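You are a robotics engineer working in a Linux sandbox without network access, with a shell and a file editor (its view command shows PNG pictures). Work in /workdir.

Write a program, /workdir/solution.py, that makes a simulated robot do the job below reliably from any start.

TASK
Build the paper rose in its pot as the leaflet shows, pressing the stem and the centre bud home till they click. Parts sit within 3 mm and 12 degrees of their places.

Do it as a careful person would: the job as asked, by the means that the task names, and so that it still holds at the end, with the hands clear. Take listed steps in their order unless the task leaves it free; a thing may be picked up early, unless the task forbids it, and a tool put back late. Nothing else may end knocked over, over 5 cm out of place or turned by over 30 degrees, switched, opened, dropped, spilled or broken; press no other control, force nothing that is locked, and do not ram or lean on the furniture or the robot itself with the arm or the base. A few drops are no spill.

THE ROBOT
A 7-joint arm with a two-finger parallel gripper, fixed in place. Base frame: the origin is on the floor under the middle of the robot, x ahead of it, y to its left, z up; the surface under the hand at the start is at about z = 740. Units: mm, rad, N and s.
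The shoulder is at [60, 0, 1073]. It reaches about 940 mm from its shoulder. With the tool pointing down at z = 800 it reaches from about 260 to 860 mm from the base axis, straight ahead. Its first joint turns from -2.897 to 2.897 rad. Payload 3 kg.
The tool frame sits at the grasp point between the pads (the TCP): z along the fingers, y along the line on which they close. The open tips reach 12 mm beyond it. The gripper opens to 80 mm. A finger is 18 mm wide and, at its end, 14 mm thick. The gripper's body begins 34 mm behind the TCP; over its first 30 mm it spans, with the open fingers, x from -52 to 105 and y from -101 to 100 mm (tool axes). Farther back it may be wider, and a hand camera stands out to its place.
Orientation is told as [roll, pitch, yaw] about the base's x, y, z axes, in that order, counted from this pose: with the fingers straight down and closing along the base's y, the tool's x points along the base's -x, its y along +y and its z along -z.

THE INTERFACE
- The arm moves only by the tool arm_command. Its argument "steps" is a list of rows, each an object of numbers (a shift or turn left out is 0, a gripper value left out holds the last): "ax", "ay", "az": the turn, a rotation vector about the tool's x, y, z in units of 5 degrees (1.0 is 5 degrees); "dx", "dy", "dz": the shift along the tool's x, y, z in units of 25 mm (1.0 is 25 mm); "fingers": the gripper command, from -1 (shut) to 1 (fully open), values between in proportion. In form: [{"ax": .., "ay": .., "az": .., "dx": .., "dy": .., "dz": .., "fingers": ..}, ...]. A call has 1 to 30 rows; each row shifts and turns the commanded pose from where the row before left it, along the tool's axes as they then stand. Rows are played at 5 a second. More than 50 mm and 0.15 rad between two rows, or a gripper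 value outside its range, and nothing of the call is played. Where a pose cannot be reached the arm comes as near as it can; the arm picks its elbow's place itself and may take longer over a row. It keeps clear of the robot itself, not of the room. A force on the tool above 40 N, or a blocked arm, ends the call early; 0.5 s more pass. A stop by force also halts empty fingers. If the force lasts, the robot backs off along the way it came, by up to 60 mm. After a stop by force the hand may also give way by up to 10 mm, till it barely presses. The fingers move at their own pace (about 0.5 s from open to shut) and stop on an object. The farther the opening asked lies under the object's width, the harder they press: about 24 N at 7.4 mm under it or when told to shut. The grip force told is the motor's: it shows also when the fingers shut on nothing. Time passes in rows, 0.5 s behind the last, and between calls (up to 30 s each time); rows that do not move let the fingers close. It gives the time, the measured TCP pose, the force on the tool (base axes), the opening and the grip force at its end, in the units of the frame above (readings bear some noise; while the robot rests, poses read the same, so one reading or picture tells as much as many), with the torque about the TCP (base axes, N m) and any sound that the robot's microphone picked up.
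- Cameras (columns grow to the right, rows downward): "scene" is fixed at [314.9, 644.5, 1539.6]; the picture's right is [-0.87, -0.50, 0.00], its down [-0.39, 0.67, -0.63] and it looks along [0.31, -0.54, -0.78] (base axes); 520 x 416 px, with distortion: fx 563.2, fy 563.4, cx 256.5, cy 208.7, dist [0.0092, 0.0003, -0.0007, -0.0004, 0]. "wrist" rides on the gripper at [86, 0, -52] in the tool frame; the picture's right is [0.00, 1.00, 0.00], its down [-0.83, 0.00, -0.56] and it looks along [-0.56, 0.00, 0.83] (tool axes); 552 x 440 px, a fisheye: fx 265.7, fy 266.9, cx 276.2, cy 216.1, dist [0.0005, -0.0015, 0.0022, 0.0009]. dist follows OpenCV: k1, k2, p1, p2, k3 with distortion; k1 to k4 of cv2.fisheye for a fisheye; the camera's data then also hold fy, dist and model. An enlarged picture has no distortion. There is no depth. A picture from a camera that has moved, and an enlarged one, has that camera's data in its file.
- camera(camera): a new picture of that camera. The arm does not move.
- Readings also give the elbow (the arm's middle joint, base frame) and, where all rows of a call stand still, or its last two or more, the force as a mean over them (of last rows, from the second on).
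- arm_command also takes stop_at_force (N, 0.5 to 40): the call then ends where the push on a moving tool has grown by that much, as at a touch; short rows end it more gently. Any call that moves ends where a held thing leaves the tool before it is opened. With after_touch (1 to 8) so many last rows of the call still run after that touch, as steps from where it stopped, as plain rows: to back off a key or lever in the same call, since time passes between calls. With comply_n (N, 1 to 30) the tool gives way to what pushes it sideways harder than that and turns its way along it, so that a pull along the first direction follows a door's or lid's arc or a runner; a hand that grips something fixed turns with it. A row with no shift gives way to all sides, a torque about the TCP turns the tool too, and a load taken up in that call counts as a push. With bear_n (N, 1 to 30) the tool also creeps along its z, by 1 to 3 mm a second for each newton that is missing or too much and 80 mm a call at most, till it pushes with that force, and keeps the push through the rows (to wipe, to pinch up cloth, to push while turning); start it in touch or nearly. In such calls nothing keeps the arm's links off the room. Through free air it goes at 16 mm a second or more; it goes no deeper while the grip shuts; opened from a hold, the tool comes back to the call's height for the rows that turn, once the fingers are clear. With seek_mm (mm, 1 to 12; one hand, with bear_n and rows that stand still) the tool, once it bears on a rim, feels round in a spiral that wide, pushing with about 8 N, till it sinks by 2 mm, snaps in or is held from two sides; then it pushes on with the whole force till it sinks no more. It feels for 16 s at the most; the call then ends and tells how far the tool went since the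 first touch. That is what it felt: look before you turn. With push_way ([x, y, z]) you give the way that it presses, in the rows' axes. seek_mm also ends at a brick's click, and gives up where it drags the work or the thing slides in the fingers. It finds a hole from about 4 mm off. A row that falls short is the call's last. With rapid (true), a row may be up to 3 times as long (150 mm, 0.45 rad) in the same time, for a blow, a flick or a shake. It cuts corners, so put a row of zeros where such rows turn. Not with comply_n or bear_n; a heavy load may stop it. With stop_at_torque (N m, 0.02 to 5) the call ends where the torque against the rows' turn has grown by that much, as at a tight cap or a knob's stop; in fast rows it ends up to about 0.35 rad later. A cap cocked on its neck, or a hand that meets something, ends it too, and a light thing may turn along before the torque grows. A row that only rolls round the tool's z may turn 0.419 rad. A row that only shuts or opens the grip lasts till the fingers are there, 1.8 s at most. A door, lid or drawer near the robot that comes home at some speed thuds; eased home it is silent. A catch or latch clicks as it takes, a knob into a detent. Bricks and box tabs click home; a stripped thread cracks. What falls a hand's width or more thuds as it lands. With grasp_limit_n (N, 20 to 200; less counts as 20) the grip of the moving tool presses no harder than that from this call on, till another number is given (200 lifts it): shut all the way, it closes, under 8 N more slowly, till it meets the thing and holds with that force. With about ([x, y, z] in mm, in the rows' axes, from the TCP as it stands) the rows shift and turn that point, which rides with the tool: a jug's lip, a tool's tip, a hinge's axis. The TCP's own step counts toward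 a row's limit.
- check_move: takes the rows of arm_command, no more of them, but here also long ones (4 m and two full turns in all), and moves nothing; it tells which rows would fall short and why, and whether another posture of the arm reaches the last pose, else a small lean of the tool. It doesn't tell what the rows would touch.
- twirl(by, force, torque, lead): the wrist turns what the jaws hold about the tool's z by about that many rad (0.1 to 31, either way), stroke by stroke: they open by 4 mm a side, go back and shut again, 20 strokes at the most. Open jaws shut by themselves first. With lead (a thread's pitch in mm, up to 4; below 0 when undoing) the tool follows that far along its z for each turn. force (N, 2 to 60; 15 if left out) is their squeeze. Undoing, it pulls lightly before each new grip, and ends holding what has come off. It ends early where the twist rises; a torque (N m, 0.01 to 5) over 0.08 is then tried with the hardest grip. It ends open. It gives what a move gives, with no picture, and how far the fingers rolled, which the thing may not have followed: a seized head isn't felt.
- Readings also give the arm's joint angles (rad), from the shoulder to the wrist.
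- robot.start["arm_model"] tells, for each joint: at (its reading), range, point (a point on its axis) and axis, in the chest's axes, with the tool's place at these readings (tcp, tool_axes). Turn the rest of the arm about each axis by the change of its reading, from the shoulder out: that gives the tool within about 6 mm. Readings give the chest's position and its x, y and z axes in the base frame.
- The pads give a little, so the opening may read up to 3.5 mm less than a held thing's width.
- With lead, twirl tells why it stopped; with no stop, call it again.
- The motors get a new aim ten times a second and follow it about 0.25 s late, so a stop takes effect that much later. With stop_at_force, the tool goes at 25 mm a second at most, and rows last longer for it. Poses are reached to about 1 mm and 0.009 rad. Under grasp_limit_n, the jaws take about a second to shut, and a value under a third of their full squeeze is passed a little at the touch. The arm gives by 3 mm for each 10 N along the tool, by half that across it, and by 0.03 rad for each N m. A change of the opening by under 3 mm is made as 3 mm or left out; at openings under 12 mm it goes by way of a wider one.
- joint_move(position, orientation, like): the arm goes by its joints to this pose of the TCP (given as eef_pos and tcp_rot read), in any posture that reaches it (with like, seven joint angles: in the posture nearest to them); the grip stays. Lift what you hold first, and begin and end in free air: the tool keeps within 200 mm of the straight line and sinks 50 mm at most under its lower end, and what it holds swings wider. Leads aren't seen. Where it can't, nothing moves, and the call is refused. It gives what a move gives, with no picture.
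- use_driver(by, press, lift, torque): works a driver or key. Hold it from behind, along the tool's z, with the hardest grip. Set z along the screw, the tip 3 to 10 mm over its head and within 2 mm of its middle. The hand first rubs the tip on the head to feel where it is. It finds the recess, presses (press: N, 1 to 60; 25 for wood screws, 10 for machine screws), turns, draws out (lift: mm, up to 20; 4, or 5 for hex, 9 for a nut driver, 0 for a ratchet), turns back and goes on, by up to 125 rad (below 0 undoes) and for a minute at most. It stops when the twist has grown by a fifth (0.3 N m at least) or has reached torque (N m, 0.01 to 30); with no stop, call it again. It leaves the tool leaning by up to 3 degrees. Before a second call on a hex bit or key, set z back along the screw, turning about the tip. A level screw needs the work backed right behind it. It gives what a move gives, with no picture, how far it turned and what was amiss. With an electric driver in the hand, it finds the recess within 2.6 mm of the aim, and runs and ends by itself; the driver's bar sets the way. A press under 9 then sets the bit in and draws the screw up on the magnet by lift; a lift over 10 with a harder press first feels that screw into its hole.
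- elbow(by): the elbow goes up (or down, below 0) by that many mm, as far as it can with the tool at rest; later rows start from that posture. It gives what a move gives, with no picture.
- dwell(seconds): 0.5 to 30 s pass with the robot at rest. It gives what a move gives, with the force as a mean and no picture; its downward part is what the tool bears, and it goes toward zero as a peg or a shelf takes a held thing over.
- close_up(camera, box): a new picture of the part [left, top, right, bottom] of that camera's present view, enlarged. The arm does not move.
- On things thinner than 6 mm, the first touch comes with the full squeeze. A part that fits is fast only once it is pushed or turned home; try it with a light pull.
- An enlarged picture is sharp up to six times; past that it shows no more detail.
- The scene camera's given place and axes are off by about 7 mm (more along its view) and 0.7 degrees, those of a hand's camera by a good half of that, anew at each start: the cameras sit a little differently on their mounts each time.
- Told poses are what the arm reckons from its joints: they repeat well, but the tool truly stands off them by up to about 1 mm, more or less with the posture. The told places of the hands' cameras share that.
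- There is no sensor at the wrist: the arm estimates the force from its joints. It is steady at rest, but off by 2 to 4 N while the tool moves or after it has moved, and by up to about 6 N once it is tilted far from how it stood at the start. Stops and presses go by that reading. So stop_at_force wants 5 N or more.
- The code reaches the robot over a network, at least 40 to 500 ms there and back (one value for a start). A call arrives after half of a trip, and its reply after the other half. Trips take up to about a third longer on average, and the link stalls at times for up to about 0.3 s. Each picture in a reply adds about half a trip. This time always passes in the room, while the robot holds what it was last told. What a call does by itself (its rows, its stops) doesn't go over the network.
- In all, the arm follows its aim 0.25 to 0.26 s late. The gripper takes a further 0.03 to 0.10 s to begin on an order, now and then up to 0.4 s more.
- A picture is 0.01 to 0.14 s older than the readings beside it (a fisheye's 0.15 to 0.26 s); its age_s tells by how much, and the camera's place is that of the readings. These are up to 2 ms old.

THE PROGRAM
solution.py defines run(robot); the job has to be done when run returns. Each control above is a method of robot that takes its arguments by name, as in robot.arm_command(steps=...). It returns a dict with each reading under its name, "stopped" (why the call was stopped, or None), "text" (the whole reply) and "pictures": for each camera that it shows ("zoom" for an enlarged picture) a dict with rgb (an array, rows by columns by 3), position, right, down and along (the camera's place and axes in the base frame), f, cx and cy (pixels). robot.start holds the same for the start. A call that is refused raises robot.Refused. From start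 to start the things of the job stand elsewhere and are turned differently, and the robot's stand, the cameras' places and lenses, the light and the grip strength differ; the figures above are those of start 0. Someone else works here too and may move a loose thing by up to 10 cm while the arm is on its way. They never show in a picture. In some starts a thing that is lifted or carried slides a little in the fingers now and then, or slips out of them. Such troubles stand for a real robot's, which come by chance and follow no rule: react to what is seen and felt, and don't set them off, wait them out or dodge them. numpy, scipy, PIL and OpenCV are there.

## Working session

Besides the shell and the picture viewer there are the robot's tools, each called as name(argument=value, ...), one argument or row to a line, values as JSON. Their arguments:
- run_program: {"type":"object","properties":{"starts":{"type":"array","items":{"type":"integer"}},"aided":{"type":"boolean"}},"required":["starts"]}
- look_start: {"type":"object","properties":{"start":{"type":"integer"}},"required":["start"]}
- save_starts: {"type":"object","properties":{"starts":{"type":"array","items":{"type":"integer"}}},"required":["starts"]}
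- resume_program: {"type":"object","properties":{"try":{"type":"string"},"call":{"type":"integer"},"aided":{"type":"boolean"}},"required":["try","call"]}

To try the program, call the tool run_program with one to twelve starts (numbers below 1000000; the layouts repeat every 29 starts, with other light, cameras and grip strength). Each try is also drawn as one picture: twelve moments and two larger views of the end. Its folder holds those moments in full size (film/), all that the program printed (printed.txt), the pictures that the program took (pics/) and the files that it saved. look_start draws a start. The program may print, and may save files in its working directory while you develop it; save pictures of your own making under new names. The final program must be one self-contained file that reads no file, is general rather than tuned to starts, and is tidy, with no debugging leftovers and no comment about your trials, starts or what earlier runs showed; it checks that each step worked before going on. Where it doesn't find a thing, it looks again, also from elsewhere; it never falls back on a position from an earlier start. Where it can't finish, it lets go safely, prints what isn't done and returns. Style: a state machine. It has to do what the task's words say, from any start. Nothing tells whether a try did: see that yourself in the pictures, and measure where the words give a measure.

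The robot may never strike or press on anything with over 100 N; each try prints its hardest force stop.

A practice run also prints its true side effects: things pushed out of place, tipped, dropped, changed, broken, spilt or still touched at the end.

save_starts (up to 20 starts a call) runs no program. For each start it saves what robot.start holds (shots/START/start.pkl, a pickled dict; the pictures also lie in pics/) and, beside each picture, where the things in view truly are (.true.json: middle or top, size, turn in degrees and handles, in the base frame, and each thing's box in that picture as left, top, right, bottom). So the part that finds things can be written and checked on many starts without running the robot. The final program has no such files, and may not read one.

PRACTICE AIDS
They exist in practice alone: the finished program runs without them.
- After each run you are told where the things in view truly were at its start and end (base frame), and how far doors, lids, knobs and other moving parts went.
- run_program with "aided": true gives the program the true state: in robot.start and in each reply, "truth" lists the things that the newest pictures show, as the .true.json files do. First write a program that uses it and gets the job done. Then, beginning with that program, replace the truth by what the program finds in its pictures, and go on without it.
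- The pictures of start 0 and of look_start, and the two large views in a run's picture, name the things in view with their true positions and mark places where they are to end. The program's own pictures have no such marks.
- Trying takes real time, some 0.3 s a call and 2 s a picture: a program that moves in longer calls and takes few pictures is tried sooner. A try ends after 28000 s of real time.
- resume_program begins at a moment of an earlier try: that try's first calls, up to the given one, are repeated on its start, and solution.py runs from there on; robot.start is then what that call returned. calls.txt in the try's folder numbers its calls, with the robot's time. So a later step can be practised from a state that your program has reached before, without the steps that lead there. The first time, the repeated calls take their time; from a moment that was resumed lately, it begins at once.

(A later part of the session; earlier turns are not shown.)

View /workdir/pics/a.png

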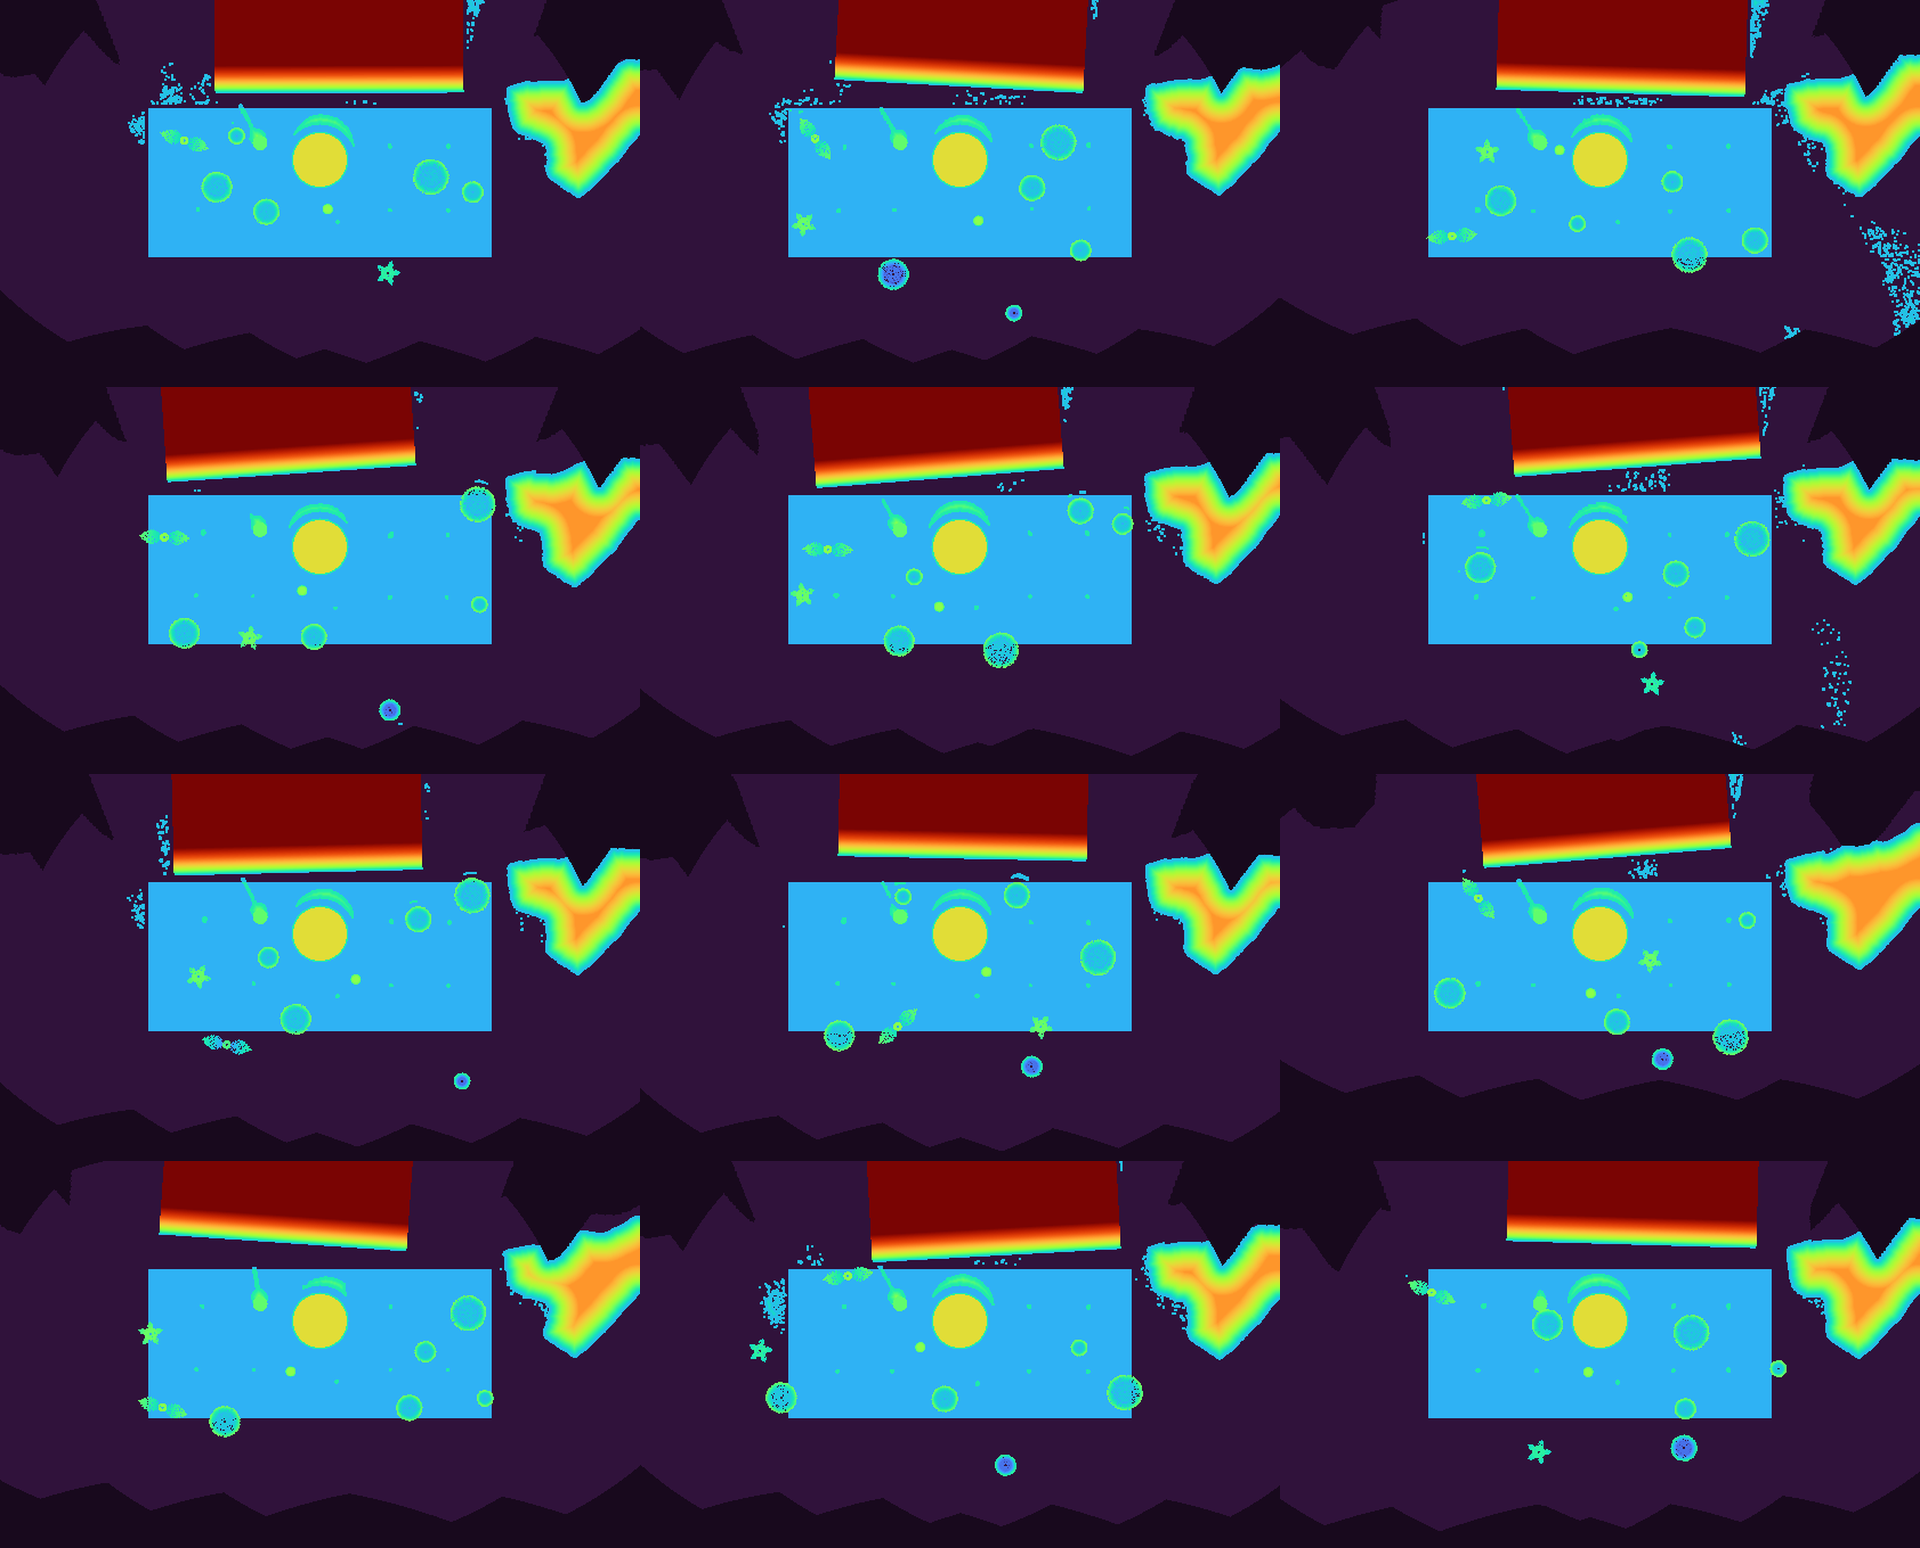

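```bash
cd /workdir; ls; ls src dev runs; wc -l src/*; cat src/m1_arm.py
```

```text
dev
pics
runs
shots
solution.py
src
start0
summ.py
dev:
base.py
cal1.py
cups.pkl
cups2.pkl
d1.py
e1.py
e2.py
e3.py
e4.py
e4b.py
e4c.py
e5.py
e6.py
e7.py
fitcup.py
fitcup2.py
fitrest.py
he.pkl
lib.py
mont.py
off.py
p1.py
p2.py
p3.py
p4.py
rest.pkl
rest.txt
t_board.py
t_col.py
t_mos.py
t_sur.py
vis0.py

runs:
003_start0
004_start0
005_start0
006_start0
007_start0
008_start1
009_start0
010_start0
011_start0
012_start0
013_start0
014_start1
015_start1
016_start0
017_start0
018_start0
018_start12
019_start1
019_start10
019_start11
019_start16
019_start18
019_start19
019_start2
019_start26
019_start28
019_start4
019_start5
019_start8

src:
m1_arm.py
m2_shapes.py
m4_site.py
m5_plan.py
  303 src/m1_arm.py
  153 src/m2_shapes.py
  306 src/m4_site.py
  112 src/m5_plan.py
  874 total
"""Builds the paper rose in its pot, as the leaflet shows.

The program is a state machine (class Builder). It finds the board, the pot and the parts in its
pictures, fits a model of each part's shape to enlarged views, plans a grasp that is clear both
where the part lies and over the stem, measures the part in the hand, threads it on and checks its
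seat. Units are mm, rad, N and s. A pose is a 4 x 4 matrix; many functions take stacks of them.
"""
from dataclasses import dataclass
from itertools import product

import cv2
import numpy as np
from numpy import radians as rad
from numpy.linalg import inv, norm
from scipy import ndimage
from scipy.spatial.transform import Rotation


class Setback(Exception):
    """A step did not work; the state machine tries again another way."""


class Dropped(Setback):
    """The part has left the fingers."""


# ---------------------------------------------------------------- geometry

UP = np.array([0.0, 0.0, 1.0])
HAND_DOWN = np.diag([-1.0, 1.0, -1.0])


def turn(vector):
    vector = np.array(vector, float)
    return Rotation.from_rotvec(vector.reshape(-1, 3)).as_matrix().reshape(vector.shape + (3,))


def turn_vector(rotation):
    flat = np.array(rotation).reshape(-1, 3, 3)
    return Rotation.from_matrix(flat).as_rotvec().reshape(rotation.shape[:-1])


def yawed(angle):
    return turn(np.multiply.outer(angle, UP))


def flipped(matrix):
    return np.swapaxes(matrix, -1, -2)


def pose(rotation=np.eye(3), place=(0, 0, 0)):
    rotation, place = np.asarray(rotation), np.asarray(place, float)
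    result = np.zeros(np.broadcast_shapes(rotation.shape[:-2], place.shape[:-1]) + (4, 4))
    result[..., :3, :3], result[..., :3, 3], result[..., 3, 3] = rotation, place, 1
    return result


def shifted(frame, shift):
    return pose(place=shift) @ frame


def carried(frame, points):
    """Points given in a frame, expressed in that frame's parent."""
    return np.asarray(points, float) @ flipped(frame[..., :3, :3]) + frame[..., None, :3, 3]


def place_of(frame, point):
    return frame[..., :3, :3] @ np.asarray(point, float) + frame[..., :3, 3]


def wrapped(angle, period=2 * np.pi):
    return (angle + period / 2) % period - period / 2


def angle_between(a, b):
    return norm(turn_vector(flipped(a[..., :3, :3]) @ b[..., :3, :3]), axis=-1)


def lean_and_yaw(rotation):
    """Splits a rotation into a yaw and the level turn vector that then leans the z axis."""
    axis = np.cross(UP, rotation[..., 2]) + [1e-12, 0, 0]
    size = norm(axis, axis=-1, keepdims=True)
    lean = axis / size * np.arctan2(size, rotation[..., 2:, 2])
    rest = flipped(turn(lean)) @ rotation
    return lean, np.arctan2(rest[..., 1, 0], rest[..., 0, 0])


def tilt_of(frame):
    return np.arccos(np.clip(frame[..., 2, 2], -1, 1))


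def tool_tilt(tool):
    return np.pi - tilt_of(tool)


def bearing(point):
    return np.arctan2(point[..., 1], point[..., 0])


def tool_coordinates(tool):
    """Place, lean and yaw of the tool, the yaw counted within the range of the wrist."""
    lean, yaw = lean_and_yaw(tool[..., :3, :3] @ HAND_DOWN)
    middle = bearing(tool[..., :3, 3]) + np.pi / 4
    return np.concatenate([tool[..., :3, 3], lean, (middle + wrapped(yaw - middle))[..., None]], -1)


def between(start, end, step=36.0):
    """Tool poses from just after start to end, at most one row apart."""
    a, b = tool_coordinates(start), tool_coordinates(end)
    if angle_between(start, end) < 0.3:
        b[6] = a[6] + wrapped(b[6] - a[6])
    turning = norm(b[3:6] - a[3:6]) + abs(b[6] - a[6])
    count = int(np.ceil(max(norm(b[:3] - a[:3]) / step, turning / 0.14, 1)))
    c = a + np.arange(1, count + 1)[:, None] / count * (b - a)
    return pose(turn(c[:, 3:6]) @ yawed(c[:, 6]) @ HAND_DOWN, c[:, :3])


# ---------------------------------------------------------------- the arm

class Arm:
    """Moves the tool through poses and keeps the latest readings."""

    def __init__(self, robot):
        self.robot = robot
        self.model = {key: np.array(value, float) for key, value in robot.start["arm_model"].items()}
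        self.chest = np.array(robot.start["chest position"], float)
        self.clicked = False
        self.read(robot.start)
        self.aim = self.tool.copy()
        self.resting = True

    def read(self, reply):
        rotation = Rotation.from_euler("xyz", reply["tcp_rot"]).as_matrix() @ HAND_DOWN
        self.tool = pose(rotation, reply["eef_pos"])
        self.width = reply["width"]
        self.joints = np.array(reply["joint angles"])
        self.clicked |= "snap" in reply["text"] or "click" in reply["text"]
        self.resting = False
        return reply

    def rows(self, poses):
        steps = inv(np.concatenate([self.aim[None], poses[:-1]])) @ poses
        turns = np.degrees(turn_vector(steps[:, :3, :3])) / 5
        turns[norm(turns, axis=1) < 1e-3] = 0
        names = ("ax", "ay", "az", "dx", "dy", "dz")
        return [dict(zip(names, row)) for row in np.c_[turns, steps[:, :3, 3] / 25].tolist()]

    def follow(self, poses, **options):
        """Plays the poses as rows; returns True if a touch ended the move."""
        for first in range(0, len(poses), 30):
            part, start = poses[first:first + 30], self.aim
            reply = self.read(self.robot.arm_command(steps=self.rows(part), **options))
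            self.aim = part[-1].copy()
            stopped = str(reply["stopped"] or "")
            if stopped or "out of reach" in reply["text"]:
                straight = angle_between(start, self.aim) < 1e-3
                self.aim = pose(start[:3, :3], self.tool[:3, 3]) if straight else self.tool.copy()
                if "force" in stopped and "stop_at_force" in options:
                    return True
                raise Setback("a move ended early: " + (stopped or "out of reach"))
        return False

    def move(self, goal, step=36.0):
        self.follow(between(self.aim, goal, step))

    def feel(self, goal, force, step=1.0):
        """Creeps straight to the goal; returns True if it met that force on the way."""
        return self.follow(between(self.aim, goal, step), stop_at_force=force)

    def settle(self):
        if not self.resting:
            self.read(self.robot.dwell(seconds=0.5))
            self.resting = True

    def move_exactly(self, goal):
        """Goes to the goal, then takes out most of the error with which it landed."""
        self.move(goal, 15)
        for _ in range(3):
            self.settle()
            error = goal[:3, 3] - self.tool[:3, 3]
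            if norm(error[:2]) < 0.35:
                break
            self.move(shifted(self.aim, 0.7 * error))

    def set_opening(self, width, **options):
        row = {"fingers": float(np.clip(width / 40 - 1, -1, 1))}
        self.read(self.robot.arm_command(steps=[row], **options))

    def can_follow(self, poses):
        """Asks the robot whether every pose of a path from the present one is in reach."""
        picks = np.unique(np.linspace(0, len(poses) - 1, 30).round().astype(int))
        try:
            return "fall short" not in self.robot.check_move(steps=self.rows(poses[picks]))["text"]
        except self.robot.Refused:
            return False

    def kinematics(self, joints):
        """Tool poses and Jacobians (turns weighted as 200 mm a rad) for rows of joint angles."""
        frame, axes, points = pose(place=np.tile(self.chest, (len(joints), 1))), [], []
        for axis, point, change in zip(self.model["axis"], self.model["point"], (joints - self.model["at"]).T):
            axes.append(frame[:, :3, :3] @ axis)
            points.append(place_of(frame, point))
            rotation = turn(np.outer(change, axis))
            frame = frame @ pose(rotation, point - rotation @ point)
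        tool = frame @ pose(self.model["tool_axes"].T, self.model["tcp"])
        axes, points = np.stack(axes, 1), np.stack(points, 1)
        return tool, flipped(np.concatenate([np.cross(axes, tool[:, None, :3, 3] - points), 200 * axes], 2))

    def strain(self, tools):
        """How awkward each pose is for the arm: 0 if easy, infinite if out of reach."""
        if not len(tools):
            return np.zeros(0)
        low, high = self.model["range"].T + [[0.1], [-0.1]]
        low[3] = 0.68
        goal = tool_coordinates(tools)
        joints = np.tile([0, 0.3, 0, 1.6, 0, 0.5, 0], (len(tools), 1))
        joints[:, 0] = bearing(goal)
        joints[:, 6] = np.clip(joints[:, 0] - goal[:, 6], low[6], high[6])
        ease = np.array([1, 1, 0.05, 1, 1, 1, 1])
        for _ in range(24):
            tool, jacobian = self.kinematics(joints)
            twist = turn_vector(tools[:, :3, :3] @ flipped(tool[:, :3, :3]))
            error = np.c_[tools[:, :3, 3] - tool[:, :3, 3], 200 * twist]
            free = flipped(jacobian * ease)
            step = (free @ np.linalg.solve(jacobian @ free + 60 * np.eye(6), error[..., None]))[..., 0]
            step /= np.maximum(1, abs(step).max(1, keepdims=True) / 0.35)
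            joints = np.clip(joints + step, low, high)
        room = np.minimum(joints - low, high - joints).min(1)
        cost = 30 * np.maximum(0, 0.3 - room) + 15 * abs(joints[:, 2])
        return np.where(norm(error, axis=1) < 1.5, cost, np.inf)


# ---------------------------------------------------------------- the cameras

class View:
    """A picture with its camera's pose and lens."""

    def __init__(self, picture):
        u, _, vt = np.linalg.svd(np.array([picture["right"], picture["down"], picture["along"]]).T)
        self.told = pose(u @ vt, picture["position"])
        self.camera = self.told
        self.rgb = np.asarray(picture["rgb"])
        self.size = np.array(self.rgb.shape[1::-1])
        self.focus = np.array([picture["f"], picture.get("fy", picture["f"])])
        self.centre = np.array([picture["cx"], picture["cy"]])
        self.fisheye = picture["dist"] if picture.get("model") == "fisheye" else None
        self.fingers = np.zeros((0, 3, 3))
        self.gradients = None

    def pixels(self, points):
        """The pixels of points that are given in the camera's own frame."""
        if self.fisheye is None:
            return self.centre + self.focus * points[..., :2] / np.maximum(points[..., 2:], 1e-3)
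        side = norm(points[..., :2], axis=-1, keepdims=True) + 1e-9
        angle = np.arctan2(side, points[..., 2:])
        angle = angle * (1 + sum(k * angle ** (2 * i + 2) for i, k in enumerate(self.fisheye)))
        return self.centre + self.focus * angle * points[..., :2] / side

    def local(self, points):
        return (points - self.camera[:3, 3]) @ self.camera[:3, :3]


def sampled(image, pixels):
    pixels = pixels.astype(np.float32)
    return cv2.remap(image, pixels[..., 0], pixels[..., 1], cv2.INTER_LINEAR, borderMode=cv2.BORDER_REPLICATE)


class Eye:
    """The wrist camera."""

    def __init__(self, arm):
        self.arm = arm
        self.lens = View(arm.robot.start["pictures"]["wrist"])
        self.mounts = [inv(arm.tool) @ self.lens.told]
        self.correction = np.eye(4)

    @property
    def mount(self):
        """The camera's pose in the tool frame, from all readings so far and the calibration."""
        mean = np.mean(self.mounts, 0)
        u, _, vt = np.linalg.svd(mean[:3, :3])
        return pose(u @ vt, mean[:3, 3]) @ self.correction

    def view(self, picture):
        view = View(picture)
        self.mounts.append(inv(self.arm.tool) @ view.told)
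        view.camera = view.told @ self.correction
        fingers = joined([box_mesh(*box) for box in finger_boxes(self.arm.width)])
        view.fingers = carried(inv(self.mount), fingers[0])[fingers[1]]
        return view

    def wide(self):
        self.arm.settle()
        return self.view(self.arm.robot.camera(camera="wrist")["pictures"]["wrist"])

    def zoom(self, point, radius):
        """An enlarged picture of the ball of that radius round the point."""
        self.arm.settle()
        local = place_of(inv(self.arm.tool @ self.mount), point)
        half = max(radius / norm(local) * self.lens.focus[0], 40)
        middle = np.clip(self.lens.pixels(local), half, self.lens.size - half)
        box = np.r_[middle - half, middle + half].clip(0, np.tile(self.lens.size, 2))
        return self.view(self.arm.robot.close_up(camera="wrist", box=box.tolist())["pictures"]["zoom"])
```

```bash
cd /workdir; cat src/m2_shapes.py
```

```text
# ---------------------------------------------------------------- shapes

def sheet(points, closed=False):
    """Corners and triangles of a grid of points, closed into a tube if asked."""
    rows, columns = points.shape[:2]
    i, j = np.meshgrid(np.arange(rows - 1), np.arange(columns - (not closed)), indexing="ij")
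    k = (j + 1) % columns
    quads = np.stack([i * columns + j, i * columns + k, (i + 1) * columns + k, (i + 1) * columns + j], -1)
    quads = quads.reshape(-1, 4)
    return points.reshape(-1, 3), np.r_[quads[:, [0, 1, 2]], quads[:, [0, 2, 3]]]


def joined(meshes):
    starts = np.cumsum([0] + [len(corners) for corners, _ in meshes])
    return (np.concatenate([corners for corners, _ in meshes]),
            np.concatenate([triangles + start for (_, triangles), start in zip(meshes, starts)]))


def lathe(profile, count=20):
    angle = np.arange(count) * 2 * np.pi / count
    r, z = np.array(profile, float).T[..., None]
    return sheet(np.stack([r * np.cos(angle), r * np.sin(angle), z + 0 * angle], -1), closed=True)


def around(mesh, count):
    return [(mesh[0] @ yawed(k * 2 * np.pi / count).T, mesh[1]) for k in range(count)]


def box_mesh(low, high):
    corners = np.array(list(product(*zip(low, high))), float)
    quads = np.array([[0, 1, 3, 2], [4, 6, 7, 5], [0, 4, 5, 1], [2, 3, 7, 6], [0, 2, 6, 4], [1, 5, 7, 3]])
    return corners, np.r_[quads[:, [0, 1, 2]], quads[:, [0, 2, 3]]]


def leaf(inner, outer, low, high, arch, width, bulge, count):
    along, across = np.linspace(0, 1, count)[:, None], np.array([-1.0, 0.0, 1.0])
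    x = inner + (outer - inner) * along + 0 * across
    y = width * np.sin(np.pi * (0.02 + 0.975 * along) ** bulge) * across
    return sheet(np.stack([x, y, low + (high - low) * along + 4 * arch * along * (1 - along) + 0 * across], -1))


def cup(rim, disc, round2, round4, skew, flat, flare, span, belly, waist, foot, top):
    """Five overlapping petals round a disc with a hole."""
    u, v = np.linspace(-1, 1, 9), np.array([0, 0.2, 0.45, 0.75, 1])[:, None]
    z = foot + (top - round2 * u ** 2 - round4 * u ** 4 - foot) * v
    h = (z - foot) / (top - foot)
    r = disc + (rim - disc) * h * (1 + (1 - h) * (belly + waist * (1 - 2 * h)))
    r = r + v ** 0.5 * (skew * u + flat * u ** 2) + v ** 4 * flare * u ** 2
    petal = sheet(np.stack([r * np.cos(u * span), r * np.sin(u * span), z], -1))
    return around(petal, 5) + [lathe([(3.35, 0), (disc, 0), (disc, 2.5), (3.35, 2.5), (3.35, 0)])]


def tube(profile):
    """A turned part with a hole for the stem."""
    return lathe([(3.35, 0)] + profile + [(3.35, profile[-1][1]), (3.35, 0)])


def finger_boxes(opening):
    """The fingers in the tool frame, each as the box of its tip and that of its wider root."""
    boxes = []
    for side in (-1, 1):
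        for half, near, far, back, front in ((9, 0, 14.5, -7, 12), (10.5, 4, 27, -36, -7)):
            left, right = sorted(side * (opening / 2 + y) for y in (near, far))
            boxes.append(((-half, left, back), (half, right, front)))
    return boxes


HAND_BOXES = [((-32, -102, -100), (32, 102, -35)),      # body
              ((-52, -17, -90), (-32, 17, -43)),        # connector
              ((32, -15, -100), (105, 15, -56)),        # camera boom
              ((72, -17, -56), (90, 17, -44)),          # lens
              ((-50, -50, -270), (50, 50, -100))]       # wrist


def surface_points(boxes, spacing):
    points = []
    for low, high in boxes:
        grid = np.stack(np.meshgrid(*[np.linspace(a, b, int(np.ceil((b - a) / spacing)) + 1)
                                      for a, b in zip(low, high)]), -1).reshape(-1, 3)
        points.append(grid[((grid == low) | (grid == high)).any(1)])
    return np.concatenate(points)


class Shape:
    """A mesh with its edges. Edges above `smooth_to` are too ragged to be matched."""

    def __init__(self, meshes, smooth_to=np.inf):
        self.corners, self.triangles = joined(meshes)
        faces = {}
        for face, (a, b, c) in enumerate(self.triangles.tolist()):
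            for edge in ((a, b), (b, c), (c, a)):
                faces.setdefault(tuple(sorted(edge)), []).append(face)
        self.edges = np.array(list(faces))
        self.sides = np.array([(pair[0], pair[-1]) for pair in faces.values()])
        self.clean = self.corners[self.edges, 2].max(1) <= smooth_to
        a, b, c = self.corners[self.triangles].transpose(1, 0, 2)
        self.normals = np.cross(b - a, c - a)
        areas = norm(self.normals, axis=1) + 1e-12
        self.normals /= areas[:, None]
        self.creased = (self.normals[self.sides[:, 0]] * self.normals[self.sides[:, 1]]).sum(1) < 0.5
        self.middle = np.array([0, 0, (self.corners[:, 2].min() + self.corners[:, 2].max()) / 2])
        self.radius = norm(self.corners - self.middle, axis=1).max()
        random = np.random.default_rng(0)
        chosen = random.choice(len(areas), 1500, p=areas / areas.sum())
        self.points = (random.dirichlet([1, 1, 1], 1500)[..., None] * self.corners[self.triangles[chosen]]).sum(1)


@dataclass(eq=False)
class Part:
    name: str
    shape: Shape
    seat: float             # height of its base over the pot's rim when it is in place
    period: float           # the turn after which it looks the same; 0 if any does
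    phase: float            # yaw of a petal or leaf from the board's long side when it is in place
    width: float            # across the place where it is gripped
    grip: float             # height of that place over its base
    floor: float            # the fingers stay this far over its base
    colour: str
    size: tuple             # length and breadth of its outline from above


FIFTH = 2 * np.pi / 5
STEM_LENGTH, STEM_TOP = 98, 74
STEM = Part("stem", Shape([lathe([(0.01, 0), (2.3, 0), (3, 1), (3, 97), (2.3, 98), (0.01, 98)], 16)]),
            STEM_TOP - STEM_LENGTH, 0, 0, 6, 91, 70, "green", (100, 8))
SPRIG = Part("leaf sprig", Shape(around(leaf(4.86, 44, 8.2, 24.4, 0.8, 12, 0.83, 9), 2)
                                 + [tube([(6.5, 0), (6.5, 29.8)])]), 0, np.pi, 0, 13, 27, 18, "green", (88, 25))
CALYX = Part("calyx", Shape(around(leaf(9, 21.26, 18.64, 12.95, 0.26, 4, 0.85, 7), 5)
                            + [tube([(6.56, 0), (7, 7.63), (10.46, 16.72), (10.46, 19.7)])]),
             30, FIFTH, 0, 40, 14, 4, "green", (39, 35))
LAYERS = [
    Part("white petal layer", Shape(cup(30.81, 15.04, 4.44, 2.87, .29, .46, .84, .71, 1.03, .5, -.59, 22.87)),
         50, FIFTH, 0, 61, 21, 8, "white", (62, 59)),
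    Part("cream petal layer", Shape(cup(26.55, 12.89, 3.59, 4.75, .33, .42, .88, .72, .99, .48, -.55, 22.76)),
         53, FIFTH, FIFTH / 2, 52, 21, 8, "cream", (55, 51)),
    Part("pale pink petal layer", Shape(cup(22.46, 10.83, 4.79, 2.45, .34, .07, 1.49, .7, .98, .84, .36, 22.98)),
         56, FIFTH, 0, 44, 21, 9, "pink", (47, 43)),
    Part("deep pink petal layer", Shape(cup(18.22, 8.73, 3.87, 4.57, .21, .23, 1.63, .73, .92, 1.12, .59, 22.77)),
         59, FIFTH, FIFTH / 2, 35, 21, 11, "magenta", (40, 36)),
    Part("red petal layer", Shape(cup(13.94, 6.67, 2.83, 5.75, .32, .14, 1.58, .75, .74, 1.08, 1.18, 22.88)),
         62, FIFTH, 0, 27, 21, 13.5, "red", (31, 27))]
BUD = Part("centre bud", Shape([lathe([(3.35, 9), (3.35, 0), (5.6, 0), (7.5, 4.95), (8.3, 11.1), (7.7, 18.5), (6, 18.6),
                                       (8, 21), (7.3, 25.5), (4.5, 30.5), (0.01, 30.5)])], smooth_to=18.55),
           65, 0, 0, 17, 24, 16, "red", (31, 18))
PARTS = [STEM, SPRIG, CALYX] + LAYERS + [BUD]

PLASTER = -1.7
POT = Shape([lathe([(37, -40), (43, -7), (45.9, -7), (45.9, 0), (42.2, 0), (42, PLASTER), (5.5, PLASTER),
                    (3.3, -4), (3.3, -20)], 40)])
BOARD_SIZE, BOARD_THICKNESS, POT_HEIGHT = np.array([600, 260]), 9, 50
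POT_ON_BOARD, HOLDER_ON_BOARD = np.array([0, 40, POT_HEIGHT]), np.array([-105, 70, 0])
```

```bash
cd /workdir; cat src/m4_site.py
```

```text
# ---------------------------------------------------------------- the work site

CELL = 2.0
MAP_LOW, MAP_HIGH = np.array([-560, -520]), np.array([560, 440])
MAP_X, MAP_Y = np.meshgrid(*[np.arange(a, b + 1, CELL) for a, b in zip(MAP_LOW, MAP_HIGH)])
ON_BOARD = (abs(MAP_X) <= BOARD_SIZE[0] / 2) & (abs(MAP_Y) <= BOARD_SIZE[1] / 2)


def greenness(rgb):
    light = np.log(rgb.astype(np.float32) + 4)
    return np.clip(light[..., 1] - np.maximum(light[..., 0], light[..., 2]), -0.06, 0.1)


def find_rectangle(green, cell, angles):
    """The board in a top view of greenness: contrast of its outline, middle (cells), angle."""
    best = (-np.inf, None, None)
    middle = (np.array(green.shape[::-1]) - 1) / 2

    def total(image, grown):
        size = tuple(int(n) | 1 for n in np.round((BOARD_SIZE + 2 * grown) / cell))
        return cv2.boxFilter(image, -1, size, normalize=False, borderType=cv2.BORDER_CONSTANT)

    for angle in angles:
        warp = cv2.getRotationMatrix2D(tuple(middle), np.degrees(angle), 1)
        image = cv2.warpAffine(green, warp, green.shape[::-1])
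        contrast = (total(image, 16) - 2 * total(image, 0) + total(image, -16)) * cell ** 2
        _, peak, _, spot = cv2.minMaxLoc(contrast / (32 * BOARD_SIZE.sum()))
        if peak > best[0]:
            best = (peak, cv2.invertAffineTransform(warp) @ [*spot, 1], angle)
    return best


def board_from_afar(views, height):
    """A first pose of the board from pictures of the whole table, or None."""
    x, y = np.meshgrid(np.arange(-200, 1400, 4.0), np.arange(-1200, 1200, 4.0))
    points = np.stack([x, y, np.full_like(x, height)], -1)
    green, count = np.zeros(x.shape, np.float32), np.zeros(x.shape, np.float32)
    for view in views:
        pixels, seen = view_of(view, points)
        green += seen * greenness(sampled(view.rgb, pixels))
        count += seen
    contrast, spot, angle = find_rectangle(green / np.maximum(count, 1), 4, rad(np.arange(0, 180, 2.5)))
    if contrast < 0.05:
        return None
    place = points[0, 0] + np.r_[4 * spot, 0]
    facing_away = (yawed(angle)[:, 1] @ place) > 0
    return pose(yawed(angle + np.pi * (not facing_away)), place)


def view_of(view, points):
    """The pixels of points, and which of them lie in the picture and clear of the hand."""
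    local = view.local(points)
    pixels = view.pixels(local)
    free = np.zeros(view.size[::-1], np.uint8)
    free[3:-3, 3:-3] = 255
    for triangle in view.fingers:
        corners = view.pixels(triangle).round().astype(np.int32)
        cv2.fillConvexPoly(free, corners, 0)
        cv2.polylines(free, [corners], True, 0, 25)
    seen = (sampled(free, pixels) == 255) & (local[..., 2] > 0.52 * norm(local, axis=-1))
    if len(view.fingers):
        seen &= local[..., 1] < 0.65 * local[..., 2]
    return pixels, seen


def colours(rgb, tint):
    """Redness and blueness against the board's own colour, and brightness, all as logarithms."""
    rgb = rgb.astype(np.float32) + 4
    light = np.log(rgb)
    return light[..., 0] - light[..., 1] - tint[0], light[..., 2] - light[..., 1] - tint[1], np.log(rgb.mean(-1))


def colour_mask(colour, red, blue):
    if colour == "green":
        return (red < -0.17) & (blue < -0.48)
    if colour == "white":
        return (red > -0.04) & (red < 0.2) & (blue < -0.06) & (blue > -0.28)
    if colour == "cream":
        return (red > 0) & (red < 0.5) & (blue < -0.28)
    return (red > (0.25 if colour == "pink" else 0.55)) & (blue > -0.25)


@dataclass
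class Blob:
    """A patch of one colour in a top view that may be a part."""
    colour: str
    place: np.ndarray
    size: np.ndarray
    heading: float
    hue: tuple
    doubt: float
    steepness: float

    def mismatch(self, part):
        red, blue = self.hue
        if self.colour != (part.colour if part.colour in ("green", "white", "cream") else "pink"):
            return 100.0
        hue = {"pink": max(red - 0.65, 0) / 0.1, "magenta": max(0.27 * red + 0.08 - blue, 0.8 - red, 0) / 0.1,
               "red": max(blue - 0.25 * red, 0.8 - red, 0) / 0.1}.get(part.colour, 0)
        sizes = [part.size] + [(20, 18)] * (part is BUD)
        size = min(norm(np.log(self.size / size) / [0.14, 0.2]) for size in sizes)
        return min(np.hypot(size, hue) + self.doubt, 100.0)


class TopView:
    """A wide picture, redrawn over the map at the height of the board's top."""

    def __init__(self, view, board):
        self.view = view
        self.points = carried(board, np.stack([MAP_X, MAP_Y, 0 * MAP_X], -1))
        pixels, self.seen = view_of(view, self.points)
        self.rgb = sampled(view.rgb, pixels)
        rays = view.camera[:3, 3] - self.points
        self.steepness = self.seen * rays[..., 2] / norm(rays, axis=-1)

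    def tint(self):
        red, blue, _ = colours(self.rgb[self.seen & ON_BOARD], (0, 0))
        return np.median(red), np.median(blue)

    def read_colours(self, tint):
        """Marks what is bare mat or bare board."""
        self.red, self.blue, light = colours(self.rgb, tint)
        mat = np.hypot(self.red + 0.26, self.blue + 0.2) < 0.13
        level = np.clip(40 * (light - 0.5 * mat), 0, 255).astype(np.uint8)
        self.bright = level - cv2.medianBlur(level, 61).astype(float) > 40 * 0.3
        grey = np.hypot(self.red, self.blue) < 0.17
        board = grey & ON_BOARD & ~(self.bright & (self.blue < -0.05))
        edge = ndimage.binary_dilation(ON_BOARD, iterations=3) & ~ndimage.binary_erosion(ON_BOARD, iterations=3)
        mixed = edge & (self.red < 0.1) & (abs(self.blue - 0.77 * self.red) < 0.11)
        self.bare = mat | board | mixed

    def blobs(self):
        for colour in ("green", "white", "cream", "pink"):
            mask = colour_mask(colour, self.red, self.blue) & (self.steepness > 0.55)
            if colour == "white":
                mask = ndimage.binary_closing(mask & ~self.bare, iterations=2)
            if colour != "green":
                mask = ndimage.binary_opening(mask, iterations=2)
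            labels, _ = ndimage.label(ndimage.binary_dilation(mask, iterations=1 + (colour == "green")))
            for index, box in enumerate(ndimage.find_objects(labels), 1):
                box = tuple(slice(max(side.start - 5, 0), side.stop + 5) for side in box)
                grown = labels[box] == index
                own = grown & mask[box]
                if not 25 < own.sum() < 2000:
                    continue
                ring = ndimage.binary_dilation(grown, iterations=4) & ~ndimage.binary_dilation(grown, iterations=1)
                doubt = 6 * (~self.bare[box][ring]).mean() + 6 * (~self.seen[box][ring]).mean()
                cells = np.c_[MAP_X[box][own], MAP_Y[box][own]]
                axes = np.linalg.eigh(np.cov(cells.T))[1][:, ::-1]
                steepness = self.steepness[box][own].mean()
                place = self.points[box][own].mean(0)
                ray = self.view.camera[:3, 3] - place
                place = place + ray / ray[2] * (12 - BOARD_THICKNESS * (not ON_BOARD[box][own].any()))
                yield Blob(colour, place, np.ptp(cells @ axes, axis=0) + 1, bearing(axes[:, 0]),
                           (np.median(self.red[box][own]), np.median(self.blue[box][own])), doubt, steepness)


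def leaflet_edge(covered):
    """The ends of the leaflet's foot: the longest straight front of what stands behind the board, or None."""
    behind = ndimage.binary_opening(covered & (MAP_Y > BOARD_SIZE[1] / 2 + 4), np.ones((15, 3)))
    x, y = MAP_X[0], np.where(behind.any(0), MAP_Y[behind.argmax(0), 0], np.nan)
    best = []
    for i in range(0, len(x) - 100, 5):
        slope = (y[i + 100] - y[i]) / (x[i + 100] - x[i])
        on_line = abs(y[i] + slope * (x - x[i]) - y) < 4
        runs, _ = ndimage.label(ndimage.binary_closing(on_line, iterations=12) | on_line)
        chosen = np.flatnonzero(on_line & (runs == runs[i]))
        best = max(best, chosen, key=len)
    if len(best) * CELL < 280:
        return None
    ends = x[best[[0, -1]]]
    return np.c_[ends, np.polyval(np.polyfit(x[best], y[best], 1), ends)]


class Site:
    """The board's pose and a map of heights over it, for keeping the hand clear of things."""

    def __init__(self, board):
        self.set_board(board)
        self.leaflet = np.array([[-280.0, 150], [280, 150]])
        self.clutter = np.zeros_like(MAP_X)
        self.covered = self.known = np.zeros_like(ON_BOARD)
        self.tint = np.zeros(2)
        self.loose = {}
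        self.placed = []

    def set_board(self, board):
        self.board = board
        self.pot = pose(board[:3, :3], place_of(board, POT_ON_BOARD))

    def trace_board(self, views):
        """Improves the board's pose from wide pictures taken over it."""
        tops = [TopView(view, self.board) for view in views]
        weights = [top.steepness ** 8 for top in tops]
        green = sum(greenness(top.rgb) * weight for top, weight in zip(tops, weights)) / (sum(weights) + 1e-9)
        contrast, spot, angle = find_rectangle(green.astype(np.float32), CELL, rad(np.arange(-5, 5.1, 0.5)))
        if contrast < 0.05:
            raise Setback("the board is not where it seemed to be")
        self.set_board(self.board @ pose(yawed(angle), np.r_[MAP_LOW + CELL * spot, 0]))

    def survey(self, views):
        """Maps the leaflet and other clutter from wide pictures; returns the blobs that may be parts."""
        tops = [TopView(view, self.board) for view in views]
        self.tint = np.array(max(tops, key=lambda top: top.steepness[ON_BOARD].sum()).tint())
        for top in tops:
            top.read_colours(self.tint)
        steepness = np.array([top.steepness for top in tops])
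        covered = ~np.take_along_axis(np.array([top.bare for top in tops]), steepness.argmax(0)[None], 0)[0]
        self.known = steepness.max(0) > 0.55
        self.covered = covered & self.known
        edge = leaflet_edge(self.covered)
        if edge is not None:
            self.leaflet = edge
        blobs = []
        found = [blob for top in tops for blob in top.blobs() if not self.is_rose(blob, top.view)]
        for blob in sorted(found, key=lambda blob: blob.doubt - 8 * blob.steepness):
            if all(norm((blob.place - other.place)[:2]) > 22 or blob.colour != other.colour for other in blobs):
                blobs.append(blob)
        return blobs

    def is_rose(self, blob, view):
        """Whether the line of sight to the blob passes through the pot or what stands in it."""
        ray = view.camera[:3, 3] - blob.place
        top = 90 if self.placed else 0
        heights = self.pot[2, 3] + np.linspace(-POT_HEIGHT + 10, top, 12) - blob.place[2]
        offsets = norm((blob.place + np.outer(heights / ray[2], ray) - self.pot[:3, 3])[:, :2], axis=1)
        return (offsets < np.where(heights < POT_HEIGHT, 44, 5 + 26 * (len(self.placed) > 3))).any()

    def map_clutter(self):
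        """Gives heights to all that the survey saw, but for the parts and fixtures that have their own."""
        covered = self.covered & (self.distances(self.pot[:3, 3]) > 62 + 25 * bool(self.placed))
        covered &= ~ndimage.binary_dilation(np.isfinite(self.leaflet_heights()), iterations=3)
        for part, frame in self.loose.items():
            covered &= self.distances(place_of(frame, part.shape.middle)) > min(part.size[0], 88) / 2 + 7
        covered = ndimage.binary_opening(covered, np.ones((2, 2)))
        depth = ndimage.distance_transform_edt(covered) * CELL
        self.clutter = np.where(covered, np.clip(1.5 * depth + 4, 11, 85), 0)

    def on_board(self, point):
        return place_of(inv(self.board), point)

    def distances(self, point):
        x, y, _ = self.on_board(point)
        return np.hypot(MAP_X - x, MAP_Y - y)

    def leaflet_heights(self):
        start, end = self.leaflet
        x, y = (end - start) / norm(end - start)
        along = (MAP_X - start[0]) * x + (MAP_Y - start[1]) * y
        behind = (MAP_Y - start[1]) * x - (MAP_X - start[0]) * y
        inside = (along > -8) & (along < norm(end - start) + 8) & (behind > -4) & (behind < 210)
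        return np.where(inside, np.minimum(3.2 * (behind + 4), 265), -np.inf)

    def heights(self, without=None):
        """Heights over the board's top of all that stands there, but for one part."""
        heights = np.where(ON_BOARD, 0.0, -BOARD_THICKNESS) + self.clutter
        heights = np.maximum(heights, self.leaflet_heights())
        heights[self.distances(place_of(self.board, HOLDER_ON_BOARD)) < 13] = 21
        for radius, top in ((50, 12), (47, POT_HEIGHT)):
            heights[self.distances(self.pot[:3, 3]) < radius] = top
        for part, frame in self.loose.items():
            if part is not without:
                self.draw(heights, part, frame)
        for part in self.placed:
            self.draw(heights, part, self.home(part))
        return heights.astype(np.float32)

    def draw(self, heights, part, frame):
        points = carried(inv(self.board) @ frame, np.r_[part.shape.points, part.shape.corners])
        np.maximum.at(heights, self.cells(points), points[:, 2])

    def home(self, part):
        return self.pot @ pose(yawed(part.phase), part.seat * UP)

    @staticmethod
    def cells(points):
        index = np.clip((points[..., :2] - MAP_LOW) / CELL + 0.5, 0, (MAP_HIGH - MAP_LOW) / CELL).astype(np.intp)
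        return index[..., 1], index[..., 0]


class Room:
    """Free space at one moment, at a tight and at a wide berth."""

    def __init__(self, site, without=None):
        self.site = site
        self.bare = site.heights(without)
        self.tight, self.wide = [cv2.dilate(self.bare, cv2.getStructuringElement(cv2.MORPH_ELLIPSE, (n, n)))
                                 for n in (3, 13)]

    def gap(self, frames, points, heights):
        """For each frame, the least height of the points that it carries over the map."""
        frames = (inv(self.site.board) @ frames).astype(np.float32)
        gaps = []
        for first in range(0, len(frames), 200):
            local = carried(frames[first:first + 200], points)
            gaps.append((local[..., 2] - heights[self.site.cells(local)]).min(1))
        return np.concatenate(gaps) if gaps else np.zeros(0)


BODY_POINTS = np.r_[surface_points(HAND_BOXES[:4], 7), surface_points(HAND_BOXES[4:], 17)]


def hand_points(*openings):
    return np.concatenate([BODY_POINTS] + [surface_points(finger_boxes(opening), 3.7) for opening in openings])
```

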